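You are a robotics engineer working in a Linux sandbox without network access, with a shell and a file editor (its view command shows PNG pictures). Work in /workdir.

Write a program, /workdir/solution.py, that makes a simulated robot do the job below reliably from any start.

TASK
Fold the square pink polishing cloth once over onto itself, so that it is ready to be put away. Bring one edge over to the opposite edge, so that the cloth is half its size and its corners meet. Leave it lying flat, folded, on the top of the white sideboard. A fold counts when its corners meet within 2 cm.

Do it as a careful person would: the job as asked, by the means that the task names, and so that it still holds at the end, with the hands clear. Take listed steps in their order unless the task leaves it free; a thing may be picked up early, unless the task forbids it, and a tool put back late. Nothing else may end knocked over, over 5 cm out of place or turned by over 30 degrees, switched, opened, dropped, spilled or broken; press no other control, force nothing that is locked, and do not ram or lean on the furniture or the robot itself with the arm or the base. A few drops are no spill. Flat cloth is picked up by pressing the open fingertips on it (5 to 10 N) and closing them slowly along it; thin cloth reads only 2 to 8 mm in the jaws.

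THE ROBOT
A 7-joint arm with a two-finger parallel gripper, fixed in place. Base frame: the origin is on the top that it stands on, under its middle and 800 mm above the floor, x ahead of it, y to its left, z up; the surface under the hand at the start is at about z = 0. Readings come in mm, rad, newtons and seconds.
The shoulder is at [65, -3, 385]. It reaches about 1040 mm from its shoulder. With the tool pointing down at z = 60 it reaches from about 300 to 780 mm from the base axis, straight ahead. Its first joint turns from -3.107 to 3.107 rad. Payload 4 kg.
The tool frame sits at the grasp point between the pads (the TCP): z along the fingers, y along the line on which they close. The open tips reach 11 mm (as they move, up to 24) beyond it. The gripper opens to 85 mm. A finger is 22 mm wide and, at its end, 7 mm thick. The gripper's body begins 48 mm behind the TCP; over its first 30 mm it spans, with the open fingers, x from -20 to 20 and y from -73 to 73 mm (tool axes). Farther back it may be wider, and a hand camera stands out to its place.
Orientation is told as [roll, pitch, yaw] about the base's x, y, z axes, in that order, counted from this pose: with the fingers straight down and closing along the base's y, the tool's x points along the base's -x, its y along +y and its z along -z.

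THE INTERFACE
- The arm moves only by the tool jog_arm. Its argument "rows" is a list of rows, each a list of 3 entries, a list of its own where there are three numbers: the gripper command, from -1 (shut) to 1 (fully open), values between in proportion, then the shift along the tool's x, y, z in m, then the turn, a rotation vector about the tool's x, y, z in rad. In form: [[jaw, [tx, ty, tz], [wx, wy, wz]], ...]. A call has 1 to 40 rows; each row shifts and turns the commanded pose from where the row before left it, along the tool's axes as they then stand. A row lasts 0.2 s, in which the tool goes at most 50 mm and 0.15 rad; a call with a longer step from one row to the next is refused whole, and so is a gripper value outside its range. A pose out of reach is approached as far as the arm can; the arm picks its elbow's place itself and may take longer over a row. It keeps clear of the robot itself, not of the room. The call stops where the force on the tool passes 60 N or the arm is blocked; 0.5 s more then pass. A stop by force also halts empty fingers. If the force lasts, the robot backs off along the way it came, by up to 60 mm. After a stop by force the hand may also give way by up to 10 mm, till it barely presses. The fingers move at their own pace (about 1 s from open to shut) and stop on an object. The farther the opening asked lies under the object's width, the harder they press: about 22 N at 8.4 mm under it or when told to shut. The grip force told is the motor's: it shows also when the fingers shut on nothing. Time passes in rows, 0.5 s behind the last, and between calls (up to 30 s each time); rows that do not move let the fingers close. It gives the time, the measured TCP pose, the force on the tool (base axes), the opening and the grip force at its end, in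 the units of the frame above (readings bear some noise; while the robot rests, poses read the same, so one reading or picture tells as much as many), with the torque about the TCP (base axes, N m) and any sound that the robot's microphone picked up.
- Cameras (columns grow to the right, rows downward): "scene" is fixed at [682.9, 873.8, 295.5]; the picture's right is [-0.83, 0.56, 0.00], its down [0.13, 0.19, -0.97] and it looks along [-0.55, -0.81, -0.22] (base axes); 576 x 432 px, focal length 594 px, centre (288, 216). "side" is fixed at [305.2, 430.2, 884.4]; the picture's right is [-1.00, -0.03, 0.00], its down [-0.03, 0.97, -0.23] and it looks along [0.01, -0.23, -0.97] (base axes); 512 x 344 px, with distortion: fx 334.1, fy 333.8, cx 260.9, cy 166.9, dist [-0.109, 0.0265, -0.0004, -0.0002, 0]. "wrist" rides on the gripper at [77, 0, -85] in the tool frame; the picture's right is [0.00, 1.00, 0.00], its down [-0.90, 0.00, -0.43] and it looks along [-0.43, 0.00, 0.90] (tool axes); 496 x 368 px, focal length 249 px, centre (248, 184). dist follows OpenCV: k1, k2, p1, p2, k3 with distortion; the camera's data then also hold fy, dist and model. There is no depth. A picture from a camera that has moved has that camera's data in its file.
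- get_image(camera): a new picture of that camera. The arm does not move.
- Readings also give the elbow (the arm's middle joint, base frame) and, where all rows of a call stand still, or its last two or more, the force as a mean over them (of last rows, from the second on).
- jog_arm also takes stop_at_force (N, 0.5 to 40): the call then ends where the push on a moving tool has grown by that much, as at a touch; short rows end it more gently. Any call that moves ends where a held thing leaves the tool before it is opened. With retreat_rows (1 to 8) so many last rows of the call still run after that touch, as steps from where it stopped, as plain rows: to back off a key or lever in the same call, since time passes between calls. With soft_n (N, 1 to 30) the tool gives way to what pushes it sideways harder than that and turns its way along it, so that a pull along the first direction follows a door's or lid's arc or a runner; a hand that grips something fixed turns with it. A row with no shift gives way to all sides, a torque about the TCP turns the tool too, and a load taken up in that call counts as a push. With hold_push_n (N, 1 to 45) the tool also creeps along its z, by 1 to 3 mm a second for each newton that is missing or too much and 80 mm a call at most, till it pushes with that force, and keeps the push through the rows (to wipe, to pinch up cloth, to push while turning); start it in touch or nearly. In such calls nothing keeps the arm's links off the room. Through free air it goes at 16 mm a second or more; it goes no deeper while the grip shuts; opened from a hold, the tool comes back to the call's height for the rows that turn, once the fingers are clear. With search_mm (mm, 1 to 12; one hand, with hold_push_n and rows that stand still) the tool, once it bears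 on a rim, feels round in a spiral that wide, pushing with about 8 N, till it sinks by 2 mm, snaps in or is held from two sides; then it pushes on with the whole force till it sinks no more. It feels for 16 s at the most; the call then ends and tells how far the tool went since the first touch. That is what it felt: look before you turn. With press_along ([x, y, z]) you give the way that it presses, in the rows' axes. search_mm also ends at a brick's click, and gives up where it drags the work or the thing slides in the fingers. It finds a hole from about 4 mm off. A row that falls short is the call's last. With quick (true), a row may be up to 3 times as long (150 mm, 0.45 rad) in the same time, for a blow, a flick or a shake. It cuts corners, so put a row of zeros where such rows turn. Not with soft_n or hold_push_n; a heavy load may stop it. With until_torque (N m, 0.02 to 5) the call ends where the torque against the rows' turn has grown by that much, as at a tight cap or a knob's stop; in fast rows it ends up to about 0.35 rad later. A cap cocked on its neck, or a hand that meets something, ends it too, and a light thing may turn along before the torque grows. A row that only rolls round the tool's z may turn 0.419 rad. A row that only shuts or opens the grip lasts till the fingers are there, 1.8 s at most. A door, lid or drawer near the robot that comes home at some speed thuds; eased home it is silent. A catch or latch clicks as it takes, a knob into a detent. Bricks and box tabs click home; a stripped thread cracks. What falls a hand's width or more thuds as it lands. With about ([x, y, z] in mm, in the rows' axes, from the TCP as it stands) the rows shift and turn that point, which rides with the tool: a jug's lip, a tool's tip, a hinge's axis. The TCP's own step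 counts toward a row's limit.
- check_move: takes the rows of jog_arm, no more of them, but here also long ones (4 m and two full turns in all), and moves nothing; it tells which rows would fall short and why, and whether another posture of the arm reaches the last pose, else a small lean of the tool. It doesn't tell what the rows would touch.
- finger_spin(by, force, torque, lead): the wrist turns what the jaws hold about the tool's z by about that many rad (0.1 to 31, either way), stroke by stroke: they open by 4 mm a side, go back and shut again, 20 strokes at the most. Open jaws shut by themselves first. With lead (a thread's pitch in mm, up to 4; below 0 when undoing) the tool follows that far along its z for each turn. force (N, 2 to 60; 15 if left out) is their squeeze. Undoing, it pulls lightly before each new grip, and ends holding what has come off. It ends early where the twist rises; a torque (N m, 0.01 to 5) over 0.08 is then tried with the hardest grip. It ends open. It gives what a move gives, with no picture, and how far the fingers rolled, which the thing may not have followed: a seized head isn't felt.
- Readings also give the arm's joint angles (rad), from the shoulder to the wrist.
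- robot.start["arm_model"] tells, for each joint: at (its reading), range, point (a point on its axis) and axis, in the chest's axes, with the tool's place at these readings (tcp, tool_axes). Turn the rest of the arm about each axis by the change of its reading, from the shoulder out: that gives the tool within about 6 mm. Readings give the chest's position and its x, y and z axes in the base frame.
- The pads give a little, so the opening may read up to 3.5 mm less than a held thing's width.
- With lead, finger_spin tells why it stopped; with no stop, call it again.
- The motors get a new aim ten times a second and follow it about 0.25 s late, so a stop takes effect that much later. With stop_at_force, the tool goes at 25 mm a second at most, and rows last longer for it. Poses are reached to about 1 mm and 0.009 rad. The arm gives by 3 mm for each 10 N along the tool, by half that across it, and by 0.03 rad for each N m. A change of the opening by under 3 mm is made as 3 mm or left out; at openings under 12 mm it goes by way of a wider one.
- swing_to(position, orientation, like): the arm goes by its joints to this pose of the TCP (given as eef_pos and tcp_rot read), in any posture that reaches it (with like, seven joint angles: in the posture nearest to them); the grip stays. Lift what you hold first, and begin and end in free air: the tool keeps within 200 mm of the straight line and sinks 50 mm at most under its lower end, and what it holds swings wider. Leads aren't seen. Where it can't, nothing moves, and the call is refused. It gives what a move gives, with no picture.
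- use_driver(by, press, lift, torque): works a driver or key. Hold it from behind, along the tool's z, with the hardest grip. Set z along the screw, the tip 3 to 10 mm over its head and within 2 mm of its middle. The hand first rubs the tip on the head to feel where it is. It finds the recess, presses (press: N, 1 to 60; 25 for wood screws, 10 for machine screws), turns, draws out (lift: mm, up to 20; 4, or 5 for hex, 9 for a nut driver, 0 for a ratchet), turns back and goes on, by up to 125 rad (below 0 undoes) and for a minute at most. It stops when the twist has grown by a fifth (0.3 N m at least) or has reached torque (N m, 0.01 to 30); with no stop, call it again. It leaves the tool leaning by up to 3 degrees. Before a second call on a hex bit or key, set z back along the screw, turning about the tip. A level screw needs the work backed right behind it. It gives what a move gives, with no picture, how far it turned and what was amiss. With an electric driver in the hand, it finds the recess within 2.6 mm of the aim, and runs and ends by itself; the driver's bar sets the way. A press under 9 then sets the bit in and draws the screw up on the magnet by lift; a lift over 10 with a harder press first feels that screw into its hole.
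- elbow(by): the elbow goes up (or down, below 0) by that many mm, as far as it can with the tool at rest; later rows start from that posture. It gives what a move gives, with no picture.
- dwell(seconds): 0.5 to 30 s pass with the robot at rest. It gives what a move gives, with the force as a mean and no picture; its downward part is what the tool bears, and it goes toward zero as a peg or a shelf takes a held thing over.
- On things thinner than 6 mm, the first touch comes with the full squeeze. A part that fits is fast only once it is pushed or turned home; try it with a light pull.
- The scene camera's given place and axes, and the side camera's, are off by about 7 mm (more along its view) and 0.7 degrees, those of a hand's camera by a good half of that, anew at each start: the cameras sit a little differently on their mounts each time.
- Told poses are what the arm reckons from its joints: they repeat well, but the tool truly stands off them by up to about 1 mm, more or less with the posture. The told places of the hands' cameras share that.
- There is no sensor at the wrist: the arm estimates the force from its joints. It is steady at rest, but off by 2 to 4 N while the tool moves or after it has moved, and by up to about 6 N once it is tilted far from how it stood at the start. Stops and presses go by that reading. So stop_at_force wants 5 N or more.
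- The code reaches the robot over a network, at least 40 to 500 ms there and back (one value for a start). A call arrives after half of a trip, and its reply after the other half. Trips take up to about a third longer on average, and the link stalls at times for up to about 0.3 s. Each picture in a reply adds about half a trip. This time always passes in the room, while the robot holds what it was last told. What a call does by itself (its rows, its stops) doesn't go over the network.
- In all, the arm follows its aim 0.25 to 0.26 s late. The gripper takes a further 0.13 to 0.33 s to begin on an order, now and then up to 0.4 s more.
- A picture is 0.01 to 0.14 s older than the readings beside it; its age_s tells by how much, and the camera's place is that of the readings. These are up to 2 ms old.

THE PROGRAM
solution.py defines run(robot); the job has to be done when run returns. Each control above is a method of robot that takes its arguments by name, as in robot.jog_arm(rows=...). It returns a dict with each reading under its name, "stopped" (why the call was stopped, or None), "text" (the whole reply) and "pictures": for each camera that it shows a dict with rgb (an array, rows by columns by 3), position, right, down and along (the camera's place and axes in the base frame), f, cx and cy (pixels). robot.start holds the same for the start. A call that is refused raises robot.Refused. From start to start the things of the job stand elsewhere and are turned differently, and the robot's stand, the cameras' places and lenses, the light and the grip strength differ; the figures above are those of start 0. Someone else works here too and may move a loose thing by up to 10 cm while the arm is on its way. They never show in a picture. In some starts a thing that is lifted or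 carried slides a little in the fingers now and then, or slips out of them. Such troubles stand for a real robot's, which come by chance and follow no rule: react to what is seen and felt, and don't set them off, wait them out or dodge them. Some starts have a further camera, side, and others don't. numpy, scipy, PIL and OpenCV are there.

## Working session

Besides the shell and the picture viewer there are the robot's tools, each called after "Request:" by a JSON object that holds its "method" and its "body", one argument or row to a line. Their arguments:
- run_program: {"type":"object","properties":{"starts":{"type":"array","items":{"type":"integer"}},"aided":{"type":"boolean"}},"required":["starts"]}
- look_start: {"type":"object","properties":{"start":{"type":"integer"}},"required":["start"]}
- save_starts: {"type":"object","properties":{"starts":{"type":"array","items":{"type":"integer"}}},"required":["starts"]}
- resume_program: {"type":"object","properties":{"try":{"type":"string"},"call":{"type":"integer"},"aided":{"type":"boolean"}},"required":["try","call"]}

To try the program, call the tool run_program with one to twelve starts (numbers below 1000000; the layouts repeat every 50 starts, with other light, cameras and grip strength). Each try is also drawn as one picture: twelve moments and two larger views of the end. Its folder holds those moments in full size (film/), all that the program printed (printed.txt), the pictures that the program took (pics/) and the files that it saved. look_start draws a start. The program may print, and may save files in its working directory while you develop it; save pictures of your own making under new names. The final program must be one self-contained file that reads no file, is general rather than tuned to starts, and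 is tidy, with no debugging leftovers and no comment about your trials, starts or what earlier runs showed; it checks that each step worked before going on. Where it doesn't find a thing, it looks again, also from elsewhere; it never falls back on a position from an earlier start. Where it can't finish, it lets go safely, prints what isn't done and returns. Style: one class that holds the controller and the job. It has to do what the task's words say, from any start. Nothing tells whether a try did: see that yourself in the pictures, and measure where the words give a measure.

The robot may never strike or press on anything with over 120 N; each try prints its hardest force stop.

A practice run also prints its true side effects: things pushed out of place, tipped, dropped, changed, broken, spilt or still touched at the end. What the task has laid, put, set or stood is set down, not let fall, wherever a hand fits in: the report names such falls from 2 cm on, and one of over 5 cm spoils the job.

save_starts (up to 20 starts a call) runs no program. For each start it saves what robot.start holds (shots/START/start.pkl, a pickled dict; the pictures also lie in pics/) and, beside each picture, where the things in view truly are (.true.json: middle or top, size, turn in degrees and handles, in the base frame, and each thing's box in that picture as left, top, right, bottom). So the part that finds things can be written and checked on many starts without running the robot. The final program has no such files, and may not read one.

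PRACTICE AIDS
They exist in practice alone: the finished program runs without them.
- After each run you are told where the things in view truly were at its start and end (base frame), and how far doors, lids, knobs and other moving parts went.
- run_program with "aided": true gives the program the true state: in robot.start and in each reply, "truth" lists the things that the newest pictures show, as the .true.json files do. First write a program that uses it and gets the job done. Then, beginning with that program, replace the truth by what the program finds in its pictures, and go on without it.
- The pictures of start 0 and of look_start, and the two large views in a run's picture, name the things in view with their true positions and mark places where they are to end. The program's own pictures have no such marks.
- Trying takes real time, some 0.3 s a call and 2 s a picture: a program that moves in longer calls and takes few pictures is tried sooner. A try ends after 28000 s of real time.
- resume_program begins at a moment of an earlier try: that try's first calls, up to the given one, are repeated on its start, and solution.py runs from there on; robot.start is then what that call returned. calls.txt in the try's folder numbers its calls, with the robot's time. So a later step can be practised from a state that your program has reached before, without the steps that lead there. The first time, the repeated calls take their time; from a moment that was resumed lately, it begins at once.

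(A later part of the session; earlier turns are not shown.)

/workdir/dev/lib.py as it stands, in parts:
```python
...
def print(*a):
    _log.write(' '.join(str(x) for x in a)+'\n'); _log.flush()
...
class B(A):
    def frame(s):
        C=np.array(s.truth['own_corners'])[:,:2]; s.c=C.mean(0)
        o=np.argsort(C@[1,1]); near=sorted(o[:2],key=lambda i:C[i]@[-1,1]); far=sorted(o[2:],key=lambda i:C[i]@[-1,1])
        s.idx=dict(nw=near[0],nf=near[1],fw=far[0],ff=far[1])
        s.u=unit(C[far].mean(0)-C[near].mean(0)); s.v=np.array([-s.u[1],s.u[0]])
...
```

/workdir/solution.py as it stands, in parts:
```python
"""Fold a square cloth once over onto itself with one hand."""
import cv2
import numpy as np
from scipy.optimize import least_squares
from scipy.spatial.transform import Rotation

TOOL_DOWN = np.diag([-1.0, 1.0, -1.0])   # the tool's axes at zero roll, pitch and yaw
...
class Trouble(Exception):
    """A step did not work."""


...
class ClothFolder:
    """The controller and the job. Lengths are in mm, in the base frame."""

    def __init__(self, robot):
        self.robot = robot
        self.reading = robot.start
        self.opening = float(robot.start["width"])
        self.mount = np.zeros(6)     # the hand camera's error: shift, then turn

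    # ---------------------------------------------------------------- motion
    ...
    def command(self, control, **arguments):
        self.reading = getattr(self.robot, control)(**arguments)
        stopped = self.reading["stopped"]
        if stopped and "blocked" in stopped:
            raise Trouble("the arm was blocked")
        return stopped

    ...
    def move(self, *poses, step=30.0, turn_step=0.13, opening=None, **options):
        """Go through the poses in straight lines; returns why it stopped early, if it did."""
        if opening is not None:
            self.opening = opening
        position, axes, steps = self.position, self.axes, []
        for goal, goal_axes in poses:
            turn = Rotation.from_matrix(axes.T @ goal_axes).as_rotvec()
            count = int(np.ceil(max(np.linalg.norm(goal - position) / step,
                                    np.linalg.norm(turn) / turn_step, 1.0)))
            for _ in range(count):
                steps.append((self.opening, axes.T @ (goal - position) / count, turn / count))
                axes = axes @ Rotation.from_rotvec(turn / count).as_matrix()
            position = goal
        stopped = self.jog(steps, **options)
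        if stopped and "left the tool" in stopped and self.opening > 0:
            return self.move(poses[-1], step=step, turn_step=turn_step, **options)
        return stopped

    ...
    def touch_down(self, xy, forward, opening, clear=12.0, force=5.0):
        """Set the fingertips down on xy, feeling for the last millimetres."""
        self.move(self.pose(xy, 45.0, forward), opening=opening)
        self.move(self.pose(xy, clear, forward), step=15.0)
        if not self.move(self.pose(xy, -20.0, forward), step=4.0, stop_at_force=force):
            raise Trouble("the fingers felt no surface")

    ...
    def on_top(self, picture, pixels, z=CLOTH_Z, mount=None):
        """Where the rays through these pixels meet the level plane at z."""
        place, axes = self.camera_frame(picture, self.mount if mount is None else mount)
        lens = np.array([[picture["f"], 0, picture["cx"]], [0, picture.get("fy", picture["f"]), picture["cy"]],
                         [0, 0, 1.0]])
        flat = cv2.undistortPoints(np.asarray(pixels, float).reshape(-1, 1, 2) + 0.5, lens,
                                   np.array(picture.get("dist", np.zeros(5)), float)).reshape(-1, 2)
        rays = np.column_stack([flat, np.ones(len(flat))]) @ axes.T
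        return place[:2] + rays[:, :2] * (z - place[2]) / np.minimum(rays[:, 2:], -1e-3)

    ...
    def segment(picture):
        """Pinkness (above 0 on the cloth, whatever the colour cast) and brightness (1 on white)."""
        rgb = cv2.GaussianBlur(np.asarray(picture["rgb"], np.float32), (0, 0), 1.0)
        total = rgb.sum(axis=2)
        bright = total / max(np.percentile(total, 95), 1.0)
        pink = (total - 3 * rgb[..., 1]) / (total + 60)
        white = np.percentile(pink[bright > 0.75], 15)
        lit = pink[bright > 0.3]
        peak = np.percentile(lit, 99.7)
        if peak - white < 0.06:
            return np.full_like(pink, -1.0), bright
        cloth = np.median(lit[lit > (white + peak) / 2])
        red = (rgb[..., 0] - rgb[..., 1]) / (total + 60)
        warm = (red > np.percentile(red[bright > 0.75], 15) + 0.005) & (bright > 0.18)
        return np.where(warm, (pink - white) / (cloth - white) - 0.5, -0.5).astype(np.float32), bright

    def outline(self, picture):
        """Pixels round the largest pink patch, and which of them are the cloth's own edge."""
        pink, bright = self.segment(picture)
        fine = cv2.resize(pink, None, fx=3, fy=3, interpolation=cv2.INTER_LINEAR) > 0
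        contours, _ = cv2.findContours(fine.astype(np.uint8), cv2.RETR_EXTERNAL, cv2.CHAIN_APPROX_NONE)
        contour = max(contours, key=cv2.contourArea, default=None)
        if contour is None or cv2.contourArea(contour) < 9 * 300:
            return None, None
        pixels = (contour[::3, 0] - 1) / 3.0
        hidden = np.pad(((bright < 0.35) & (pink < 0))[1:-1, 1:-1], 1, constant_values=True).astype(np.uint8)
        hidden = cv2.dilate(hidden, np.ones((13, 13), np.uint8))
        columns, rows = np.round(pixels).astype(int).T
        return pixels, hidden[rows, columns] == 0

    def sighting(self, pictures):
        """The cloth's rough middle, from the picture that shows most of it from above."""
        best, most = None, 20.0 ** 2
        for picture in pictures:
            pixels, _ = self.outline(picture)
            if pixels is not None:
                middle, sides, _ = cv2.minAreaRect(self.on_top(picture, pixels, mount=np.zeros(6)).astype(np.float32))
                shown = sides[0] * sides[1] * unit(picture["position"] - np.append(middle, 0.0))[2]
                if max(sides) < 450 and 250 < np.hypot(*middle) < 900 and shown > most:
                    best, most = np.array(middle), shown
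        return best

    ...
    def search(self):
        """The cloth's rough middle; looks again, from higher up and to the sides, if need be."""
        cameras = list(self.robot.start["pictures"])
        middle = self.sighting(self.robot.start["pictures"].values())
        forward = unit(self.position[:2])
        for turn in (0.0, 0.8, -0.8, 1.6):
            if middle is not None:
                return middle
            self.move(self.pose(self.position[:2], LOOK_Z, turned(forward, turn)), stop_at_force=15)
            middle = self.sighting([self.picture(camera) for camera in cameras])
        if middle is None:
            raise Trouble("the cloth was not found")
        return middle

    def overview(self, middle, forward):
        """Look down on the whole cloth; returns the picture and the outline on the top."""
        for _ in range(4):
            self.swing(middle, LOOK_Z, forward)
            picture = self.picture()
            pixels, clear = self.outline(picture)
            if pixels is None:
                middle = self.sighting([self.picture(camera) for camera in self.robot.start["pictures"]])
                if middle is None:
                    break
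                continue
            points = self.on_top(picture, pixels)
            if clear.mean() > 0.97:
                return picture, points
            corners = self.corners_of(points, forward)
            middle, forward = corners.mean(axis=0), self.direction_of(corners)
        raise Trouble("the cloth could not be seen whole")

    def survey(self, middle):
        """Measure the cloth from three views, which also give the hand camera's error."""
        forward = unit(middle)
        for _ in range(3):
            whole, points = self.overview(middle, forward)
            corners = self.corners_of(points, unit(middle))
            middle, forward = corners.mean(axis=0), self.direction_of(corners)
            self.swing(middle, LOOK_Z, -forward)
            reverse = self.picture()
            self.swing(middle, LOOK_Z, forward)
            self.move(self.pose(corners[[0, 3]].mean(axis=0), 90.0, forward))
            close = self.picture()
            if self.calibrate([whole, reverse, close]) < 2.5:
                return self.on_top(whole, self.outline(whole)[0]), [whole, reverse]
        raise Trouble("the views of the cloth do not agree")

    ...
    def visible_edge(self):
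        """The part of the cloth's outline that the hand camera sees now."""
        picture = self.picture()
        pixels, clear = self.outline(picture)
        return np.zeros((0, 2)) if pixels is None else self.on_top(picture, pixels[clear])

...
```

```bash
cd /workdir && cat dev/tail.py; echo ------; cat dev/f1.py; echo ------; cat dev/f6.py; echo ------; cat dev/rs.py; echo -----; cat dev/t3.py; echo ----; cat dev/st.py; echo ----; cat dev/rect.py
```

```text
import json
_log=open('log.txt','w')
def log(*a):
    _log.write(' '.join(str(x) for x in a)+'\n'); _log.flush()
class Dev(ClothFolder):
    truth=None; res={}
    def see(self,o):
        t=o.get('truth')
        if t:
            t=t['things'] if isinstance(t,dict) else t
            for x in t:
                if x['name']=='polishing cloth': self.truth=x
    def command(self,control,**a):
        try: return super().command(control,**a)
        finally:
            o=self.reading; e=o['elbow']; log(' ',control,'t',o['clock'],o['eef_pos'],o['tcp_rot'],'w',o['width'],'ev %.0f'%((e[1]-e[0])*.707),(o['stopped'] or '')[:70])
    def picture(self,camera='wrist'):
        o=self.robot.get_image(camera=camera); self.see(o)
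        if self.truth: log('  pic',camera,np.array(self.truth['own_corners']).round().astype(int).tolist(),self.truth['top_z'],self.truth['lies_open'])
        return o['pictures'][camera]
    def calibrate(self,p):
        r=super().calibrate(p); log('calib',round(r,2),self.mount.round(4).tolist()); return r
    def rel(self,g,u):
        C=np.array(self.truth['own_corners']); return [[round((c[:2]-g)@u),round((c[:2]-g)@left_of(u)),round(c[2])] for c in C[[2,1,3,0]]]
    def note(self,what,*a):
        q=self.res
        if what!='survey': log('NOTE',what,*[np.round(x,2).tolist() if x is not None else None for x in a])
        if not self.truth: return
        C=np.array(self.truth['own_corners'])[:,:2]
        if what=='survey':
            K=self.corners_of(a[0],unit(a[0].mean(0))); q['cerr']=(K-C[[2,3,0,1]]).mean(0).round(1).tolist(); q['at']=C.mean(0).round().tolist(); log('survey',(K-C[[2,3,0,1]]).round(1).tolist())
        if what=='pinch':
            g,u=a; m=(C[1]+C[2])/2-7.5*u; q['bite']=round((g-m)@u+PINCH_OPENING/2,1); q['off']=round((g-m)@left_of(u),1); self.g=g; self.u=u
        if what=='flip': q['w']=self.reading['width']; q['B']=self.rel(*a)[:2]
        if what=='far': q['farerr']=round(a[0]-((C[0]+C[3])/2-self.g)@self.u,1)
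        if what in('laid','end'):
            if what=='laid': self.picture()
            r=np.array(self.rel(self.g,self.u)); q[what]=(r[:2,:2]-r[2:,:2]).tolist()+[self.truth['top_z'],self.truth['lies_open']]
def seeded(robot):
    import zlib
    return np.random.default_rng(zlib.crc32(robot.start['pictures']['scene']['rgb'].tobytes()))
def go(d,robot):
    d.see(robot.start)
    try:
        d.run()
        d.move(d.pose(d.position[:2]-unit(d.position[:2])*110,30,unit(d.position[:2]),40))
    finally: d.res['t']=d.reading['clock']; log('RES',json.dumps(d.res))
------
def run(robot):
    global BITE,PINCH_ASIDE,DETOUR,CARRY_HEIGHT
    r=seeded(robot); U=lambda a,b:round(r.uniform(a,b),1)
    BITE=U(19,22.5); PINCH_ASIDE=U(-17,-6); DETOUR=U(10,24); CARRY_HEIGHT=U(16,32)
    d=Dev(robot); d.res.update(B0=BITE,A0=PINCH_ASIDE,D=DETOUR,H=CARRY_HEIGHT); go(d,robot)
------
def run(robot):
    d=Dev(robot); d.picture(); C=np.array(d.truth['own_corners'])[:,:2]; u=unit(left_of(C[3]-C[0])); v=left_of(u); d.u=u; d.g=(C[0]+C[3])/2-225*u; g=d.g; W=lambda s,l=0:g+u*s+v*l
    n=unit([-1,1]); front=FRONT-g@n; show(d,'before')
    d.move(d.pose(d.position[:2],60,u))
    d.touch_down(W(165,PL),u,60,clear=22)
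    for over in OVER:
        p=W(165,PL)+n*(front-120+over)
        d.move(d.pose(p,d.position[2]-TIP,u),step=12,hold_push_n=5); show(d,'over %d'%over); d.picture('scene')
    d.move(d.pose(W(165,PL+30),d.position[2]-TIP,u),step=12,hold_push_n=5)
    d.rise(40); d.move(d.pose(W(165,50),170,u)); show(d,'free')
    d.move(d.pose(g+u*20,30,u,-25))
------
#!/usr/bin/env python3
# rs.py run body-file 'python assignments' : builds a solution for resuming
import sys,re,json
run,body=sys.argv[1:3]; extra=sys.argv[3] if len(sys.argv)>3 else ''
L=open(f'/workdir/runs/{run}/log.txt').read().split('\n')
g,u=[json.loads(x) for x in re.findall(r'\[[^\]]*\]',[l for l in L if l.startswith('NOTE pinch')][-1])]
m=json.loads(re.search(r'\[.*\]',[l for l in L if l.startswith('calib')][-1]).group(0))
off=json.loads([l for l in L if l.startswith('RES')][0][4:]).get('A0',-8)
s=open('/workdir/core.py').read()+open('/workdir/dev/tail.py').read()+f'''
PINCH_ASIDE={off}
def restore(robot,holding=True):
    d=Dev(robot); d.mount=np.array({m}); d.g=np.array({g}); d.u=unit(turned(np.array([0,1.]),robot.start['tcp_rot'][2])) if abs(robot.start['tcp_rot'][2]+.77)<.03 else unit({u})
    if holding: d.opening=0.0
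    return d
def show(d,tag):
    d.picture(); r=np.array(d.rel(d.g,d.u)); log('RES',tag,(r[:2,:2]-r[2:,:2]).tolist(),r[:2,2].tolist(),d.truth['top_z'],d.truth['lies_open'],'far',r[2:,:2].tolist())
{extra}
'''+open('/workdir/dev/'+body).read()
open('/workdir/solution.py','w').write(s)
-----
import sys; sys.path.insert(0,'/workdir/dev'); from rect import *
def feats(f,p,u):
    px,clear=f.outline(p); pts=f.on_top(p,px,z=3.0); K=f.corners_of(pts,u); mid=K.mean(0); u=unit(left_of(K[0]+K[1]-K[2]-K[3])); v=left_of(u)
    ext=[round(f.edge_along(pts,mid,u,b,1)-f.edge_along(pts,mid,u,b,-1)) for b in ((-110,-90),(-10,10),(90,110))]
    S,Lt=np.meshgrid(np.arange(-90,90,1.),np.arange(-140,140,1.)); xy=mid+S[...,None]*u+Lt[...,None]*v
    m=f.in_picture(p,xy,3.0).astype(np.float32); pink,b=f.segment(p)
    pink=cv2.remap(pink,m,None,cv2.INTER_LINEAR); b=np.log(cv2.remap(b,m,None,cv2.INTER_LINEAR)+0.02)
    ins=cv2.erode(cv2.morphologyEx((pink>0).astype(np.uint8),cv2.MORPH_CLOSE,np.ones((15,15),np.uint8)),np.ones((25,25),np.uint8)).astype(np.float32)
    G=lambda s:cv2.GaussianBlur(b*ins,(0,0),s)/np.maximum(cv2.GaussianBlur(ins,(0,0),s),1e-6)
    dark=(G(12)-G(1.5))*ins
    return ext,[round(float(np.percentile(dark[(ins>0)&(sg*Lt>15)],98)),3) for sg in (-1,1)],round(float(np.linalg.norm(K[0]-K[3])))
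if __name__=='__main__':
  for r in sum([sorted(glob.glob(f'/workdir/runs/{p}*')) for p in sys.argv[1].split(',')],[]):
    f,g,u=state(r); p=loadpic(sorted(glob.glob(r+'/pics/*wrist.png'))[-1]); q=json.loads([l for l in open(r+'/log.txt') if l.startswith('RES')][0][4:])
    print(r[-8:],*feats(f,p,u),q['end'])
----
import sys,glob,json,numpy as np
def load(p): return [dict(json.loads(l[4:]),run=f.split('/')[-2]) for q in p.split(',') for f in sorted(glob.glob(f'/workdir/runs/{q}*/log.txt')) for l in open(f) if l.startswith('RES {')]
if __name__=='__main__':
    R=load(sys.argv[1]); keys=sys.argv[2].split(',') if len(sys.argv)>2 else ['bite']
    for q in sorted(R,key=lambda q:[q.get(k) for k in keys]):
        print(q.pop('run').split('start')[1],' '.join(f'{k}={v}'.replace(' ','') for k,v in q.items()))
----
import sys,glob,re,json,cv2,numpy as np,os
sys.path.insert(0,'/workdir'); from core import *
def loadpic(f):
    p=json.load(open(f.replace('.png','.json'))); p['rgb']=cv2.imread(f)[...,::-1].copy(); return p
class R: start={'width':85}
def state(run,src=None):
    L=open(f'{src or run}/log.txt').read().split('\n'); f=ClothFolder(R())
    g,u=[np.array(json.loads(x)) for x in re.findall(r'\[[^\]]*\]',[l for l in L if l.startswith('NOTE pinch')][-1])]
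    f.mount=np.array(json.loads(re.search(r'\[.*\]',[l for l in L if l.startswith('calib')][-1]).group(0))); return f,g,unit(u)
def rect(f,p,g,u,z,s0=80,s1=260,sc=1.5):
    S,Lt=np.meshgrid(np.arange(s0,s1,1/sc),np.arange(160,-130,-1/sc)); xy=g+S[...,None]*u+Lt[...,None]*left_of(u)
    im=cv2.remap(p['rgb'][...,::-1],f.in_picture(p,xy,z).astype(np.float32),None,cv2.INTER_CUBIC)
    for s in range(0,300,50):
        for l in range(-100,151,50): cv2.circle(im,(int((s-s0)*sc),int((160-l)*sc)),1,(255,0,0),-1)
    return im
if __name__=='__main__':
    ims=[]
    for r in sum([sorted(glob.glob(f'/workdir/runs/{p}*')) for p in sys.argv[1].split(',')],[]):
        f,g,u=state(r,os.environ.get('SRC') and '/workdir/runs/'+os.environ['SRC']); fs=sorted(glob.glob(r+'/pics/*wrist.png'))
        for i in (sys.argv[2].split(',') if sys.argv[2]!='all' else range(len(fs))):
            im=rect(f,loadpic(fs[int(i)]),g,u,float(os.environ.get('Z',10)),int(os.environ.get('S0',80)),int(os.environ.get('S1',260)),float(os.environ.get('SC',1.5))); cv2.putText(im,r.split('/')[-1][9:]+'/'+fs[int(i)].split('/')[-1][:3],(3,12),0,0.42,(255,0,0),1); ims.append(im)
    cols=int(os.environ.get('COLS',6))
    while len(ims)%cols and len(ims)>cols: ims.append(ims[0]*0)
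    cv2.imwrite('/workdir/pics/m.png',np.vstack([np.hstack(ims[i:i+cols]) for i in range(0,len(ims),cols)]))
```

```bash
cd /workdir && cat runs/*/log.txt 2>/dev/null | grep -E "^  (jog_arm|swing_to)" | sed -E 's/.* ev -?[0-9]+ ?//' | sed -E 's/[0-9]+(\.[0-9]+)?/N/g' | sort | uniq -c | sort -rn | head; ls runs | tail -5; ls runs/035_start110/pics | head -20; grep -h "w [0-9]" runs/035_start110/log.txt | cut -c1-150 | sed -n 1,24p
```

```text
    969 
    236 stopped in row N: the force on the tool changed by as much as was aske
035_start116
036_start56
037_start56
038_start56
039_start356
000_scene.json
000_scene.png
000_side.json
000_side.png
000_wrist.json
000_wrist.png
002_wrist.json
002_wrist.png
005_wrist.json
005_wrist.png
009_wrist.json
009_wrist.png
011_wrist.json
011_wrist.png
016_wrist.json
016_wrist.png
020_wrist.json
020_wrist.png
023_wrist.json
023_wrist.png
  swing_to t 2.9 [436.3, 304.6, 290.6] [0.0, 0.002, -0.962] w 85.2 ev -74 
  swing_to t 12.5 [433.8, 309.1, 289.6] [-0.002, -0.002, 2.375] w 85.2 ev -63 
  swing_to t 22.6 [433.5, 309.6, 289.7] [0.002, 0.0, -0.773] w 85.2 ev -74 
  jog_arm t 24.9 [352.3, 224.1, 115.3] [0.0, 0.0, -0.766] w 85.2 ev -88 
  jog_arm t 26.7 [362.0, 220.8, 93.8] [-0.004, 0.002, -0.764] w 30.0 ev -99 
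  jog_arm t 28.0 [360.1, 218.6, 69.5] [0.003, 0.002, -0.762] w 30.0 ev -102 
  jog_arm t 29.3 [361.2, 219.4, 36.6] [0.0, -0.007, -0.764] w 30.0 ev -100 
  jog_arm t 31.1 [360.7, 219.2, 24.5] [-0.002, -0.002, -0.765] w 30.0 ev -103 stopped in row 5: the force on the tool changed by as much as was aske
  jog_arm t 36.1 [361.6, 220.4, 25.0] [0.004, 0.0, -0.761] w 2.0 ev -104 
  jog_arm t 39.1 [407.9, 268.8, 29.7] [-0.7, -0.004, -0.763] w 2.0 ev -82 
  jog_arm t 42.8 [464.5, 352.2, 54.5] [-0.005, 0.0, -0.766] w 2.0 ev -81 
  jog_arm t 45.8 [510.8, 376.0, 30.6] [0.0, 0.002, -0.766] w 2.0 ev -92 
  jog_arm t 47.6 [510.6, 376.0, 30.5] [0.0, 0.002, -0.766] w 30.0 ev -92 
  jog_arm t 48.9 [510.1, 375.8, 64.3] [0.0, 0.002, -0.766] w 30.0 ev -92 
  jog_arm t 50.5 [511.6, 376.7, 42.9] [0.0, 0.002, -0.757] w 0.0 ev -93 
  jog_arm t 52.7 [511.6, 377.0, 26.0] [0.003, 0.0, -0.768] w 0.0 ev -90 stopped in row 8: the force on the tool changed by as much as was aske
  jog_arm t 54.0 [510.7, 376.9, 56.5] [0.003, 0.0, -0.768] w 0.0 ev -90 
  jog_arm t 55.9 [434.9, 307.9, 42.3] [0.001, 0.0, -0.763] w 0.0 ev -93 
  jog_arm t 57.8 [435.0, 309.6, 25.5] [0.0, 0.0, -0.761] w 0.0 ev -93 stopped in row 6: the force on the tool changed by as much as was aske
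  jog_arm t 59.0 [434.6, 309.3, 55.9] [0.002, 0.0, -0.761] w 0.0 ev -93 
  jog_arm t 60.5 [470.9, 274.6, 42.6] [0.0, 0.002, -0.761] w 0.0 ev -132 
  jog_arm t 62.6 [471.0, 274.5, 25.4] [0.002, 0.0, -0.761] w 0.0 ev -133 stopped in row 7: the force on the tool changed by as much as was aske
  jog_arm t 63.9 [470.2, 274.5, 56.3] [0.002, 0.0, -0.761] w 0.0 ev -132 
  jog_arm t 65.4 [507.4, 239.8, 42.6] [-0.009, 0.002, -0.772] w 0.0 ev -170 
```

```bash
cd /workdir && python3 - <<'E'
import cv2,glob,numpy as np
ims=[]
for r in ['035_start110','026_start52','026_start59']:
    fs=sorted(glob.glob(f'runs/{r}/pics/*wrist.png'))
    ims.append(np.hstack([cv2.resize(cv2.imread(f),(496,368)) for f in fs[1:3]]))
cv2.imwrite('pics/m.png',cv2.resize(np.vstack(ims),None,fx=.8,fy=.8))
E
```

```text
(no output)
```

View /workdir/pics/m.png

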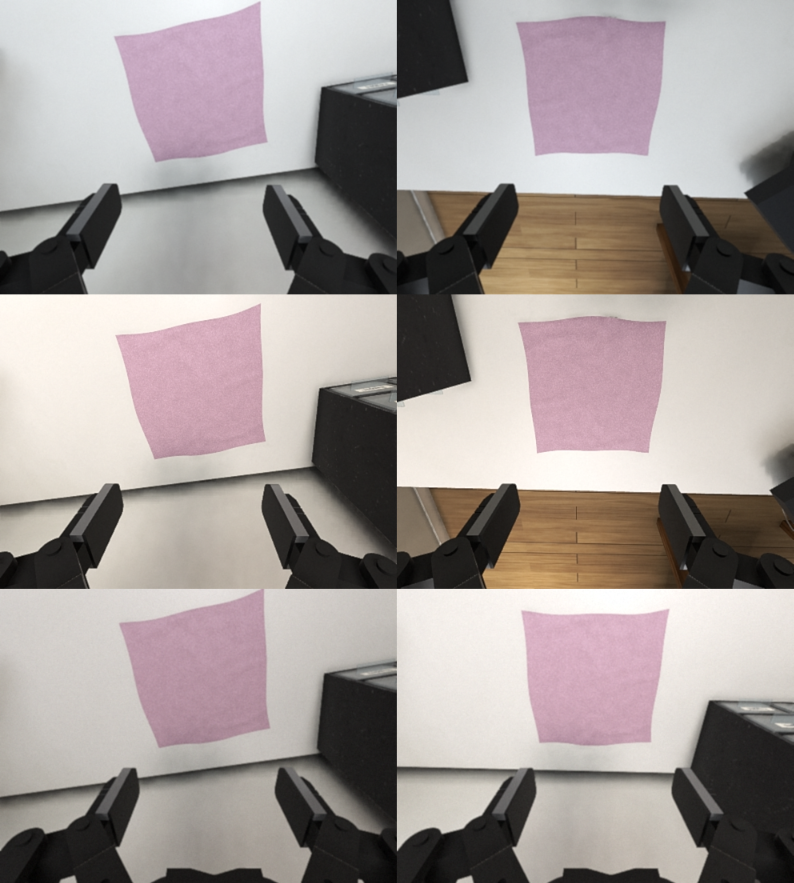

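```bash
cd /workdir && cp core.py dev/core_old.py && cat > core.py <<'E'
"""Fold a square cloth once over onto itself with one hand.

The hand measures the cloth with its own camera, pinches up the middle of the near edge, carries it low
over the cloth to the far edge, lays it down there and pats the fold flat. It looks at the outcome of each
step and mends what is amiss. Lengths are in mm, in the base frame.
"""
import cv2
import numpy as np
from scipy.optimize import least_squares
from scipy.spatial.transform import Rotation

TOOL_DOWN = np.diag([-1.0, 1.0, -1.0])  # the tool's axes at zero roll, pitch and yaw
TIP = 24.5            # from the TCP to the tips of nearly shut fingers
HELD_WIDTH = 0.6      # shut jaws that read less are empty
LOOK_Z = 290.0        # TCP height at which the hand camera sees the whole cloth
CLOTH_Z = 1.0         # height of the open cloth's outline
FOLDED_Z = 3.0        # height of the folded cloth's outline
FLOOR_Z = -800.0
ROOM = 175.0          # bare top wanted round the cloth's middle
REACH = (480, 590)    # distances from the base at which the cloth's middle suits the arm

PINCH_OPENING = 30.0
BITE = 20.0           # how much of the edge the inner finger gathers
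PINCH_ASIDE = -11.5   # the pinch lies this far to the left of the edge's middle
HEM = 9.0             # how far the pinched edge stands out beyond the fingertips
CARRY_HEIGHT = 22.0   # low enough that the lower half stays where it is
BEND = 7.0            # length of cloth that the fold's bend takes up

GAP_LIMIT = 14.0      # edges farther apart than this are brought together again
SHADE_LIMIT = 0.15    # a deeper shade on the folded cloth is a ruck or a turned corner
ATTEMPTS = 4


class Trouble(Exception):
    """A step did not work."""


def unit(v):
    return np.asarray(v, float) / np.linalg.norm(v)


def left_of(v):
    return np.array([-v[1], v[0]])


def heading(v):
    return float(np.arctan2(v[1], v[0]))


def angle_between(a, b):
    return float(np.arctan2(left_of(a) @ b, a @ b))


def turned(v, angle):
    return v * np.cos(angle) + left_of(v) * np.sin(angle)


def patch(origin, forward, ahead, aside):
    """The grid of points that lie so far ahead of origin and so far to its left."""
    return origin + ahead[None, :, None] * forward + aside[:, None, None] * left_of(forward)


def edge_along(points, origin, forward, aside, end, half_width=11.0):
    """How far ahead of origin an outline's near (end -1) or far (end 1) edge lies, so far to the left."""
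    offsets = points - origin
    band = end * offsets[abs(offsets @ left_of(forward) - aside) < half_width] @ forward
    return end * float(np.median(band[band > band.max() - 15])) if len(band) >= 5 else None


class ClothFolder:
    """The controller and the job."""

    def __init__(self, robot):
        self.robot = robot
        self.reading = robot.start
        self.opening = float(robot.start["width"])
        self.mount = np.zeros(6)  # the hand camera's error: shift, then turn
        self.middle = None        # of the cloth, as last seen
        self.forward = None       # the way in which the edge is brought over
        self.size = None          # of the open cloth, along forward

    # ------------------------------------------------------------------ motion

    @property
    def position(self):
        return np.array(self.reading["eef_pos"], float)

    @property
    def axes(self):
        return Rotation.from_euler("xyz", self.reading["tcp_rot"]).as_matrix() @ TOOL_DOWN

    @property
    def holding(self):
        return self.opening == 0 and self.reading["width"] > HELD_WIDTH

    @property
    def left(self):
        return left_of(self.forward)

    def pose(self, xy, height, lean=0.0):
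        """Tool pose with the fingertips at xy and height, closing along forward and trailing by lean degrees."""
        ahead, down = np.append(self.forward, 0.0), np.array([0.0, 0.0, -1.0])
        cos, sin = np.cos(np.radians(lean)), np.sin(np.radians(lean))
        y, z = ahead * cos + down * sin, down * cos - ahead * sin
        return np.append(xy, height) - TIP * z, np.column_stack([np.cross(y, z), y, z])

    def command(self, control, **arguments):
        """Call a control that moves the arm; returns why it stopped early, if it did."""
        self.reading = getattr(self.robot, control)(**arguments)
        stopped = self.reading["stopped"]
        if stopped and "blocked" in stopped:
            raise Trouble("the arm was blocked")
        return stopped

    def jog(self, steps, **options):
        rows = [[float(np.clip(opening / 42.5 - 1, -1, 1)), [float(x) / 1000 for x in shift],
                 [float(x) for x in turn]] for opening, shift, turn in steps]
        for first in range(0, len(rows), 40):
            stopped = self.command("jog_arm", rows=rows[first:first + 40], **options)
            if stopped:
                return stopped
        return None

    def move(self, *poses, step=30.0, turn_step=0.13, opening=None, **options):
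        """Go through the poses in straight lines; returns why it stopped early, if it did."""
        if opening is not None:
            self.opening = opening
        position, axes, steps = self.position, self.axes, []
        for goal, goal_axes in poses:
            turn = Rotation.from_matrix(axes.T @ goal_axes).as_rotvec()
            count = int(np.ceil(max(np.linalg.norm(goal - position) / step, np.linalg.norm(turn) / turn_step, 1)))
            for _ in range(count):
                steps.append((self.opening, axes.T @ (goal - position) / count, turn / count))
                axes = axes @ Rotation.from_rotvec(turn / count).as_matrix()
            position = goal
        stopped = self.jog(steps, **options)
        if stopped and "left the tool" in stopped and self.opening > 0:
            return self.move(poses[-1], step=step, turn_step=turn_step, **options)
        return stopped

    def work_jaws(self, openings, **options):
        """Take the fingers through these openings with the hand at rest."""
        self.opening = openings[-1]
        still = np.zeros(3)
        if self.jog([(opening, still, still) for opening in openings], **options):
            self.jog([(self.opening, still, still)] * 4, **options)

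    def rise(self, height):
        goal = self.position
        goal[2] = max(goal[2], height + TIP)
        self.move((goal, self.axes), step=15.0)

    def hover(self, xy, forward):
        """Swing to look down from over xy, with the elbow upright over the arm's line."""
        azimuth = heading(xy)
        wrist = (heading(forward) - azimuth + 1.5 * np.pi) % (2 * np.pi) - np.pi
        yaw = (heading(forward) + 0.5 * np.pi) % (2 * np.pi) - np.pi
        self.command("swing_to", position=[float(xy[0]), float(xy[1]), LOOK_Z], orientation=[0.0, 0.0, yaw],
                     like=[azimuth, 0.6, 0.0, 1.75, 0.0, 0.8, wrist])

    def touch_down(self, xy, opening, clear=12.0):
        """Set the fingertips down on xy, feeling for it from the height clear on."""
        self.move(self.pose(xy, 45.0), opening=opening)
        self.move(self.pose(xy, clear), step=15.0)
        if not self.move(self.pose(xy, -20.0), step=4.0, stop_at_force=5):
            raise Trouble("the fingers felt no surface")

    def slide(self, xy, turn=0.0):
        """Draw the cloth under the fingertips to xy, turning it."""
        self.forward = turned(self.forward, turn)
        self.move(self.pose(xy, self.position[2] - TIP), step=12.0, turn_step=0.08, hold_push_n=5)

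    def let_go(self):
        self.work_jaws([max(self.opening, PINCH_OPENING)] * 3)
        self.rise(50.0)

    # ------------------------------------------------------------------ vision

    def picture(self, camera="wrist"):
        return self.robot.get_image(camera=camera)["pictures"][camera]

    @staticmethod
    def camera_frame(picture, mount):
        axes = np.column_stack([picture["right"], picture["down"], picture["along"]])
        place = np.asarray(picture["position"], float) + axes @ mount[:3]
        return place, axes @ Rotation.from_rotvec(mount[3:]).as_matrix()

    def on_plane(self, picture, pixels, z=CLOTH_Z, mount=None):
        """Where the rays through these pixels meet the level plane at z."""
        place, axes = self.camera_frame(picture, self.mount if mount is None else mount)
        lens = np.array([[picture["f"], 0, picture["cx"]], [0, picture.get("fy", picture["f"]), picture["cy"]],
                         [0, 0, 1.0]])
        flat = cv2.undistortPoints(np.asarray(pixels, float).reshape(-1, 1, 2) + 0.5, lens,
                                   np.array(picture.get("dist", np.zeros(5)), float)).reshape(-1, 2)
        rays = np.column_stack([flat, np.ones(len(flat))]) @ axes.T
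        return place[:2] + rays[:, :2] * (z - place[2]) / np.minimum(rays[:, 2:], -1e-3)

    def sample(self, picture, layer, grid, z=CLOTH_Z):
        """A layer of a hand camera's picture, read at a grid of points on the level plane at z."""
        place, axes = self.camera_frame(picture, self.mount)
        seen = (np.dstack([grid, np.full(grid.shape[:2], z)]) - place) @ axes
        pixels = picture["f"] * seen[..., :2] / np.maximum(seen[..., 2:], 1.0) + [picture["cx"], picture["cy"]]
        return cv2.remap(layer.astype(np.float32), (pixels - 0.5).astype(np.float32), None, cv2.INTER_LINEAR)

    @staticmethod
    def segment(picture):
        """Pinkness (above 0 on the cloth, whatever the colour cast) and brightness (1 on white)."""
        rgb = cv2.GaussianBlur(np.asarray(picture["rgb"], np.float32), (0, 0), 1.0)
        total = rgb.sum(axis=2)
        bright = total / max(np.percentile(total, 95), 1.0)
        pink = (total - 3 * rgb[..., 1]) / (total + 60)
        white = np.percentile(pink[bright > 0.75], 15)
        lit = pink[bright > 0.3]
        peak = np.percentile(lit, 99.7)
        if peak - white < 0.06:
            return np.full_like(pink, -1.0), bright
        cloth = np.median(lit[lit > (white + peak) / 2])
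        red = (rgb[..., 0] - rgb[..., 1]) / (total + 60)
        warm = (red > np.percentile(red[bright > 0.75], 15) + 0.005) & (bright > 0.18)
        return np.where(warm, (pink - white) / (cloth - white) - 0.5, -0.5).astype(np.float32), bright

    def outline(self, picture):
        """Pixels round the largest pink patch, and which of them are the cloth's own edge."""
        pink, bright = self.segment(picture)
        fine = cv2.resize(pink, None, fx=3, fy=3, interpolation=cv2.INTER_LINEAR) > 0
        contours, _ = cv2.findContours(fine.astype(np.uint8), cv2.RETR_EXTERNAL, cv2.CHAIN_APPROX_NONE)
        contour = max(contours, key=cv2.contourArea, default=None)
        if contour is None or cv2.contourArea(contour) < 9 * 300:
            return None, None
        pixels = (contour[::3, 0] - 1) / 3.0
        hidden = np.pad(((bright < 0.35) & (pink < 0))[1:-1, 1:-1], 1, constant_values=True)
        hidden = cv2.dilate(hidden.astype(np.uint8), np.ones((13, 13), np.uint8))
        columns, rows = np.round(pixels).astype(int).T
        return pixels, hidden[rows, columns] == 0

    def visible_edge(self):
        """The part of the cloth's outline that the hand camera sees now."""
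        picture = self.picture()
        pixels, clear = self.outline(picture)
        return self.on_plane(picture, pixels)[clear] if pixels is not None else np.zeros((0, 2))

    def sighting(self, pictures):
        """The cloth's rough middle, from the picture that shows most of it from above."""
        best, most = None, 20.0 ** 2
        for picture in pictures:
            pixels, _ = self.outline(picture)
            if pixels is not None:
                points = self.on_plane(picture, pixels, mount=np.zeros(6))
                middle, sides, _ = cv2.minAreaRect(points.astype(np.float32))
                shown = sides[0] * sides[1] * unit(picture["position"] - np.append(middle, 0.0))[2]
                if max(sides) < 450 and 250 < np.hypot(*middle) < 900 and shown > most:
                    best, most = np.array(middle), shown
        return best

    def calibrate(self, pictures):
        """Find the hand camera's error from the outline that its pictures must share; tells if they agree.

        The first picture shows the whole cloth.
        """
        outlines = [self.outline(picture) for picture in pictures]
        if any(pixels is None or clear.sum() < 40 for pixels, clear in outlines):
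            return False

        def mismatch(mount):
            whole = self.on_plane(pictures[0], outlines[0][0], mount=mount)
            middle = whole.mean(axis=0)
            known = (whole - middle) @ [1, 1j]
            seen = np.concatenate([self.on_plane(picture, pixels[clear][::4], mount=mount) - middle
                                   for picture, (pixels, clear) in zip(pictures[1:], outlines[1:])]) @ [1, 1j]
            return abs(seen) - np.interp(np.angle(seen), np.angle(known), abs(known), period=2 * np.pi)

        spread = np.array([4.0, 4.0, 4.0, 0.007, 0.007, 0.007])
        fit = least_squares(lambda x: np.concatenate([mismatch(x * spread) / 1.5, x]), np.zeros(6), loss="soft_l1")
        if np.percentile(abs(mismatch(fit.x * spread)), 80) > 2.5:
            return False
        self.mount = fit.x * spread
        return True

    def bare_top(self, pictures, grid):
        """Which grid points lie on the cloth or on the unbroken white top round it."""
        free = np.zeros(grid.shape[:2], np.uint8)
        for picture in pictures:
            pink, bright = self.segment(picture)
            steep = np.hypot(cv2.Sobel(bright, cv2.CV_32F, 1, 0), cv2.Sobel(bright, cv2.CV_32F, 0, 1)) / 8
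            cloth = cv2.dilate((pink > 0).astype(np.uint8), np.ones((13, 13), np.uint8)) > 0
            smooth = ((steep < 0.02) & (bright > 0.45)) | (cloth & (bright > 0.3))
            labels = cv2.connectedComponents(smooth.astype(np.uint8), connectivity=4)[1]
            counts = np.bincount(labels[(pink > 0) & (labels > 0)], minlength=2)
            free |= self.sample(picture, labels == max(np.argmax(counts), 1), grid) > 0.5
        return cv2.morphologyEx(free, cv2.MORPH_CLOSE, np.ones((3, 3), np.uint8))

    def shades(self, picture):
        """The depth of the darkest streaks on the folded cloth's left and right half."""
        aside = np.arange(-0.6 * self.size, 0.6 * self.size)
        grid = patch(self.middle, self.forward, np.arange(-0.4 * self.size, 0.4 * self.size), aside)
        pink, bright = (self.sample(picture, layer, grid, FOLDED_Z) for layer in self.segment(picture))
        cloth = cv2.morphologyEx((pink > 0).astype(np.uint8), cv2.MORPH_CLOSE, np.ones((15, 15), np.uint8))
        inner = cv2.erode(cloth, np.ones((25, 25), np.uint8)).astype(np.float32)
        wide, fine = (cv2.GaussianBlur(np.log(bright + 0.02) * inner, (0, 0), blur)
                      / np.maximum(cv2.GaussianBlur(inner, (0, 0), blur), 1e-6) for blur in (12.0, 1.5))
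        halves = [(wide - fine)[(inner > 0) & (side * aside[:, None] > 15)] for side in (1, -1)]
        return [np.percentile(half, 98) if len(half) else np.inf for half in halves]

    # ------------------------------------------------------------------ finding and measuring

    def search(self):
        """Find the cloth roughly; looks again from higher up and to the sides if need be."""
        cameras = self.robot.start["pictures"]
        middle = self.sighting(cameras.values() if self.middle is None else map(self.picture, cameras))
        for turn in (0.0, 0.8, -0.8, 1.6):
            if middle is None:
                self.hover(self.position[:2], turned(unit(self.position[:2]), turn))
                middle = self.sighting(map(self.picture, cameras))
        if middle is None:
            raise Trouble("the cloth was not found")
        self.middle = middle
        if self.forward is None:
            self.forward = unit(middle)

    def locate(self, points):
        """Take the cloth's middle and direction from its outline."""
        angle = np.radians(cv2.minAreaRect(points.astype(np.float32))[2])
        ahead = max((turned(np.array([1.0, 0.0]), angle + k * np.pi / 2) for k in range(4)),
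                    key=lambda side: side @ self.forward)
        corners = np.array([points[np.argmax(points @ (a * ahead + b * left_of(ahead)))]
                            for a, b in ((-1, -1), (1, -1), (1, 1), (-1, 1))])
        self.middle = corners.mean(axis=0)
        self.forward = unit(left_of(corners[0] + corners[1] - corners[2] - corners[3]))

    def overview(self, z=CLOTH_Z):
        """Look down on the whole cloth; returns the picture and the cloth's outline at height z."""
        for _ in range(ATTEMPTS):
            self.hover(self.middle, self.forward)
            picture = self.picture()
            pixels, clear = self.outline(picture)
            if pixels is None:
                self.search()
                continue
            points = self.on_plane(picture, pixels, z)
            self.locate(points)
            if clear.mean() > 0.97:
                return picture, points
        raise Trouble("the cloth could not be seen whole")

    def span(self, points, aside):
        """The outline's near and far edge, counted from the middle, so far to the left of it."""
        near, far = (edge_along(points, self.middle, self.forward, aside, end) for end in (-1, 1))
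        if near is None:
            raise Trouble("the cloth has lost its shape")
        return near, far

    def survey(self):
        """Measure the open cloth from three views; returns its outline and the two views from above."""
        for _ in range(ATTEMPTS):
            self.forward = unit(self.middle)
            whole, points = self.overview()
            self.hover(self.middle, -self.forward)
            reverse = self.picture()
            self.hover(self.middle, self.forward)
            self.move(self.pose(self.middle + self.span(points, 0.0)[0] * self.forward, 90.0))
            if self.calibrate([whole, reverse, self.picture()]):
                points = self.on_plane(whole, self.outline(whole)[0])
                self.locate(points)
                self.size = self.size or float(np.sqrt(cv2.contourArea(points.astype(np.float32))))
                return points, [whole, reverse]
        raise Trouble("the views of the cloth do not agree")

    def unmoved(self, points):
        """Whether what the hand camera sees of the cloth still lies on this outline."""
        seen = self.visible_edge()[::3]
        return len(seen) >= 10 and np.percentile(np.linalg.norm(seen[:, None] - points, axis=2).min(axis=1), 70) < 4

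    def gap(self, points):
        """The widest gap between the two edges that are to meet, from the length of the folded outline."""
        spans = [self.span(points, share * self.size) for share in (-0.4, 0.0, 0.4)]
        return 2 * max(far - near for near, far in spans) + BEND - self.size

    def open_edge(self, side):
        """How far from the cloth's middle the top ends on this side, or None if no floor shows beyond it."""
        pictures = []
        for shift in (0.0, 50.0):
            self.hover(self.middle + shift * side, left_of(side))
            pictures.append(self.picture())
        ahead, aside = np.arange(0.0, 400.0, 2.0), np.arange(-40.0, 41.0, 2.0)
        edge = ahead[np.argmax(self.bare_top(pictures, patch(self.middle, side, ahead, aside)).mean(axis=0) < 0.5)]
        camera = np.asarray(pictures[0]["position"], float)
        beyond = patch(self.middle, side, edge + 20 + ahead[:40], aside)
        floor = camera[:2] + (beyond - camera[:2]) * (1 - FLOOR_Z / camera[2])
        views = [self.sample(picture, self.segment(picture)[1], floor, FLOOR_Z) for picture in pictures]
        grain = [(view - cv2.GaussianBlur(view, (0, 0), 4.0)).ravel() for view in views]
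        return edge if np.corrcoef(*grain)[0, 1] > 0.5 else None

    # ------------------------------------------------------------------ the job

    def make_room(self):
        """Have the cloth lie where the hand can fold it away from the robot; returns its outline."""
        cell = 5.0
        span = np.arange(-450.0, 451.0, cell)
        for _ in range(ATTEMPTS):
            points, pictures = self.survey()
            grid = patch(self.middle, self.forward, span, span)
            free = np.pad(self.bare_top(pictures, grid), 1)
            clearance = cell * cv2.distanceTransform(free, cv2.DIST_L2, 5)[1:-1, 1:-1]
            reach = np.linalg.norm(grid, axis=-1)
            lacking = np.maximum(ROOM - clearance, 0) + abs(reach - np.clip(reach, *REACH))
            goal = grid.reshape(-1, 2)[np.argmin(np.linalg.norm(grid - self.middle, axis=-1) + 4 * lacking)]
            turn = angle_between(self.forward, unit(goal))
            if np.linalg.norm(goal - self.middle) < 20 and abs(turn) < 0.4:
                return points
            self.touch_down(self.middle, 70.0)
            self.slide(goal, turn if abs(turn) >= 0.4 else 0.0)
            self.rise(50.0)
            self.middle = goal
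        raise Trouble("there is no room to fold the cloth")

    def fold_open_cloth(self):
        """Pinch up the near edge and bring it over, unless the cloth has moved meanwhile."""
        points = self.make_room()
        near, far = self.span(points, PINCH_ASIDE)
        near += BITE - PINCH_OPENING / 2
        spot = self.middle + near * self.forward + PINCH_ASIDE * self.left
        self.touch_down(spot, PINCH_OPENING)
        if self.unmoved(points):
            self.work_jaws([PINCH_OPENING] * 3 + list(np.linspace(PINCH_OPENING, 0, 8)) + [0.0] * 3, hold_push_n=6)
            # Leaning into the pull rolls the hem over, so that its corners follow on top.
            self.carry(spot, [(8, 0, 12, 20), (30, 0, 14, 40), (55, 0, 14, 40)])
            self.lay_over(spot, far - near, [(85, 2, 16, 35), (125, 8, 20, 20)])
        self.let_go()

    def carry(self, spot, waypoints):
        """Take the held edge through (ahead, aside, height, lean) points, counted from spot."""
        if self.holding:
            self.move(*[self.pose(spot + ahead * self.forward + aside * self.left, height, lean)
                        for ahead, aside, height, lean in waypoints], step=8.0)

    def lay_over(self, spot, far, lead_in):
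        """Carry the held edge along the cloth's middle line and set it down on the far edge."""
        centred = -PINCH_ASIDE
        self.carry(spot, lead_in + [(max(far - 65, 0), centred, CARRY_HEIGHT, 0)])
        if self.holding:
            seen = edge_along(self.visible_edge(), spot, self.forward, centred, 1, half_width=50.0)
            if seen is not None and abs(seen - far) < 40:
                far = seen
        self.carry(spot, [(far - HEM - 16, 0.9 * centred, 0.83 * CARRY_HEIGHT, 0),
                          (far - HEM - 4, 0.45 * centred, 0.5 * CARRY_HEIGHT, 0), (far - HEM, 0, 6, 0)])

    def fetch_edge(self, points):
        """Take up an edge that has come down short, where it arches up, and bring it the rest of the way."""
        near, far = self.span(points, PINCH_ASIDE)
        hold = near + self.size - BEND - (far - near) - HEM
        spot = self.middle + hold * self.forward + PINCH_ASIDE * self.left
        self.move(self.pose(spot, 45.0), opening=40.0)
        self.move(self.pose(spot, 4.0), step=8.0)
        self.work_jaws([40.0] * 2 + list(np.linspace(40.0, 0, 8)) + [0.0] * 3)
        self.lay_over(spot, far - hold, [(4, 0, 14, 0)])
        self.let_go()

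    def bring_edges_together(self):
        """Fold the cloth, and go on from wherever the edge has come down till the edges meet."""
        self.fold_open_cloth()
        for attempt in range(ATTEMPTS, -1, -1):
            _, points = self.overview(FOLDED_Z)
            gap = self.gap(points)
            if gap < GAP_LIMIT:
                return points
            if attempt and gap > self.size - 50:
                self.fold_open_cloth()
            elif attempt:
                self.fetch_edge(points)
        raise Trouble(f"its edges lie {gap:.0f} mm apart")

    def pat(self, xy):
        self.move(self.pose(self.position[:2], 32.0), self.pose(xy, 32.0), self.pose(xy, 18.0), opening=0.0)
        self.move(self.pose(xy, -10.0), step=4.0, stop_at_force=6)
        self.rise(32.0)

    def smooth(self, points):
        """Pat down the arch that the pinch has left, then the fold from its middle outwards."""
        far = self.span(points, PINCH_ASIDE)[1]
        self.pat(self.middle + (far - HEM) * self.forward + PINCH_ASIDE * self.left)
        for share in (0.0, -0.21, -0.42, 0.21, 0.42):
            self.pat(self.middle + (far - self.size / 2 + 10) * self.forward + share * self.size * self.left)

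    def hang_out(self, end):
        """Slide one end of the folded cloth over the top's open edge and back, so that it falls smooth."""
        for side in (self.left, -self.left):
            edge = self.open_edge(side)
            if edge:
                break
        else:
            raise Trouble("the upper half is rucked")
        self.hover(self.middle, self.forward)
        if side @ end < 0:
            self.touch_down(self.middle, 60.0, clear=22.0)
            for _ in range(2):
                self.slide(self.middle, np.pi / 2 * np.sign(self.forward @ -self.middle))
            self.rise(50.0)
        self.touch_down(self.middle - 20 * side, 60.0, clear=22.0)
        self.slide(self.middle + (edge - 25) * side)
        self.slide(self.middle)
        self.rise(50.0)

    def finish(self, points):
        """Pat the fold flat and make sure that it lies smooth, with its edges together."""
        for attempt in range(ATTEMPTS, -1, -1):
            self.smooth(points)
            picture, points = self.overview(FOLDED_Z)
            left, right = self.shades(picture)
            if max(left, right) < SHADE_LIMIT:
                break
            if not attempt:
                raise Trouble("the upper half is rucked")
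            self.hang_out(self.left if left > right else -self.left)
            _, points = self.overview(FOLDED_Z)
        if self.gap(points) > 20:
            raise Trouble(f"its edges lie {self.gap(points):.0f} mm apart")

    def run(self):
        try:
            self.search()
            self.finish(self.bring_edges_together())
            print("The cloth is folded and lies flat.")
        except (Trouble, self.robot.Refused) as trouble:
            print(f"The cloth is not properly folded: {trouble}.")
            try:
                self.let_go()
            except (Trouble, self.robot.Refused) as hindrance:
                print(f"The hand is not clear of it: {hindrance}.")


def run(robot):
    ClothFolder(robot).run()
E
cat > dev/tail.py <<'E'


import json
_log=open('log.txt','w')
def log(*a):
    _log.write(' '.join(str(x) for x in a)+'\n'); _log.flush()
class Dev(ClothFolder):
    truth=None; res={}; ev=[]; slips=[]
    def see(self,o):
        t=o.get('truth')
        if t:
            t=t['things'] if isinstance(t,dict) else t
            for x in t:
                if x['name']=='polishing cloth': self.truth=x
    def command(self,control,**a):
        try: return super().command(control,**a)
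        finally:
            o=self.reading; e=o['elbow']; v=(e[1]-e[0])*.707; self.res['ev']=round(min(self.res.get('ev',0),v))
            log(' ',control,'t',o['clock'],o['eef_pos'],o['tcp_rot'],'w',o['width'],'ev %.0f'%v,(o['stopped'] or '')[:70])
    def picture(self,camera='wrist'):
        o=self.robot.get_image(camera=camera); self.see(o)
        if self.truth: log('  pic',camera,np.array(self.truth['own_corners']).round().astype(int).tolist(),self.truth['top_z'],self.truth['lies_open'])
        return o['pictures'][camera]
    def calibrate(self,p):
        r=super().calibrate(p); log('calib',r,self.mount.round(4).tolist())
        if not r: self.say('nocalib')
        return r
    def say(self,s): self.ev.append(s); log('EV',s)
    def tr(self):
        if not self.truth: return ''
        C=np.array(self.truth['own_corners'])[:,:2]; B=np.array([self.forward,self.left]).T
        return str(((C[[2,1]]-C[[3,0]])@B).round().astype(int).tolist()).replace(' ','')+'z%.0f'%self.truth['top_z']
    def overview(self,z=CLOTH_Z):
        r=super().overview(z); log('STATE',json.dumps([self.middle.round(1).tolist(),self.forward.round(4).tolist(),self.size])); return r
    def gap(self,p):
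        g=super().gap(p); self.say('gap%.0f'%g+self.tr()); return g
    def shades(self,p):
        s=super().shades(p); self.say('sh%.2f/%.2f'%tuple(s)); return s
    def open_edge(self,side):
        e=super().open_edge(side); self.say('edge%s'%e); return e
    def slide(self,xy,turn=0.0):
        self.say('slide%.0f/%.1f'%(np.linalg.norm(xy-self.position[:2]),turn)); super().slide(xy,turn)
    def fetch_edge(self,p): self.say('fetch'); super().fetch_edge(p)
    def unmoved(self,p):
        r=super().unmoved(p)
        if self.truth:
            C=np.array(self.truth['own_corners'])[:,:2]; m=(C[1]+C[2])/2-7.5*self.forward; g=self.position[:2]
            self.say('pinch%.1f/%.1f'%((g-m)@self.forward+PINCH_OPENING/2,(g-m)@self.left))
        if not r: self.say('moved')
        return r
    def work_jaws(self,o,**k):
        super().work_jaws(o,**k)
        if o[-1]==0: self.say('w%.1f'%self.reading['width'])
    def carry(self,spot,w):
        if self.slips and self.holding:
            s=self.slips[0]; cur=(self.position[:2]-spot)@self.forward
            if w[-1][0]>=s:
                k=[i for i,x in enumerate(w) if x[0]>=s][0]; a=np.array(w[k-1],float) if k else np.array([cur,w[0][1],w[0][2],w[0][3]]); b=np.array(w[k],float)
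                super().carry(spot,w[:k]+[tuple(a+(b-a)*(s-a[0])/(b[0]-a[0]+1e-9))]); self.slips.pop(0); self.work_jaws([14.]*3); self.say('slip%d'%s); return
        super().carry(spot,w)
def seeded(robot):
    import zlib
    return np.random.default_rng(zlib.crc32(robot.start['pictures']['scene']['rgb'].tobytes()))
def go(d,robot,f=None):
    d.see(robot.start)
    try: (f or d.run)()
    finally: d.res['t']=d.reading['clock']; d.res['log']=' '.join(d.ev); log('RES',json.dumps(d.res))
E
cat > dev/g0.py <<'E'
def run(robot):
    go(Dev(robot),robot)
E
cat > dev/st.py <<'E'
import sys,glob,json
for q in sys.argv[1].split(','):
  for f in sorted(glob.glob(f'/workdir/runs/{q}*/log.txt')):
    for l in open(f):
        if l.startswith('RES {'):
            r=json.loads(l[4:]); p=open(f.replace('log.txt','printed.txt')).read().strip().replace('The cloth is','')[:70]
            print(f.split('/')[-2].split('start')[1],' '.join(f'{k}={v}' if k!='log' else v for k,v in r.items()),'|',p)
E
cat core.py dev/tail.py dev/g0.py > solution.py; python3 -c "import ast;ast.parse(open('/workdir/solution.py').read())"; awk 'length>120' core.py; wc -l core.py
```

```text
532 core.py
```

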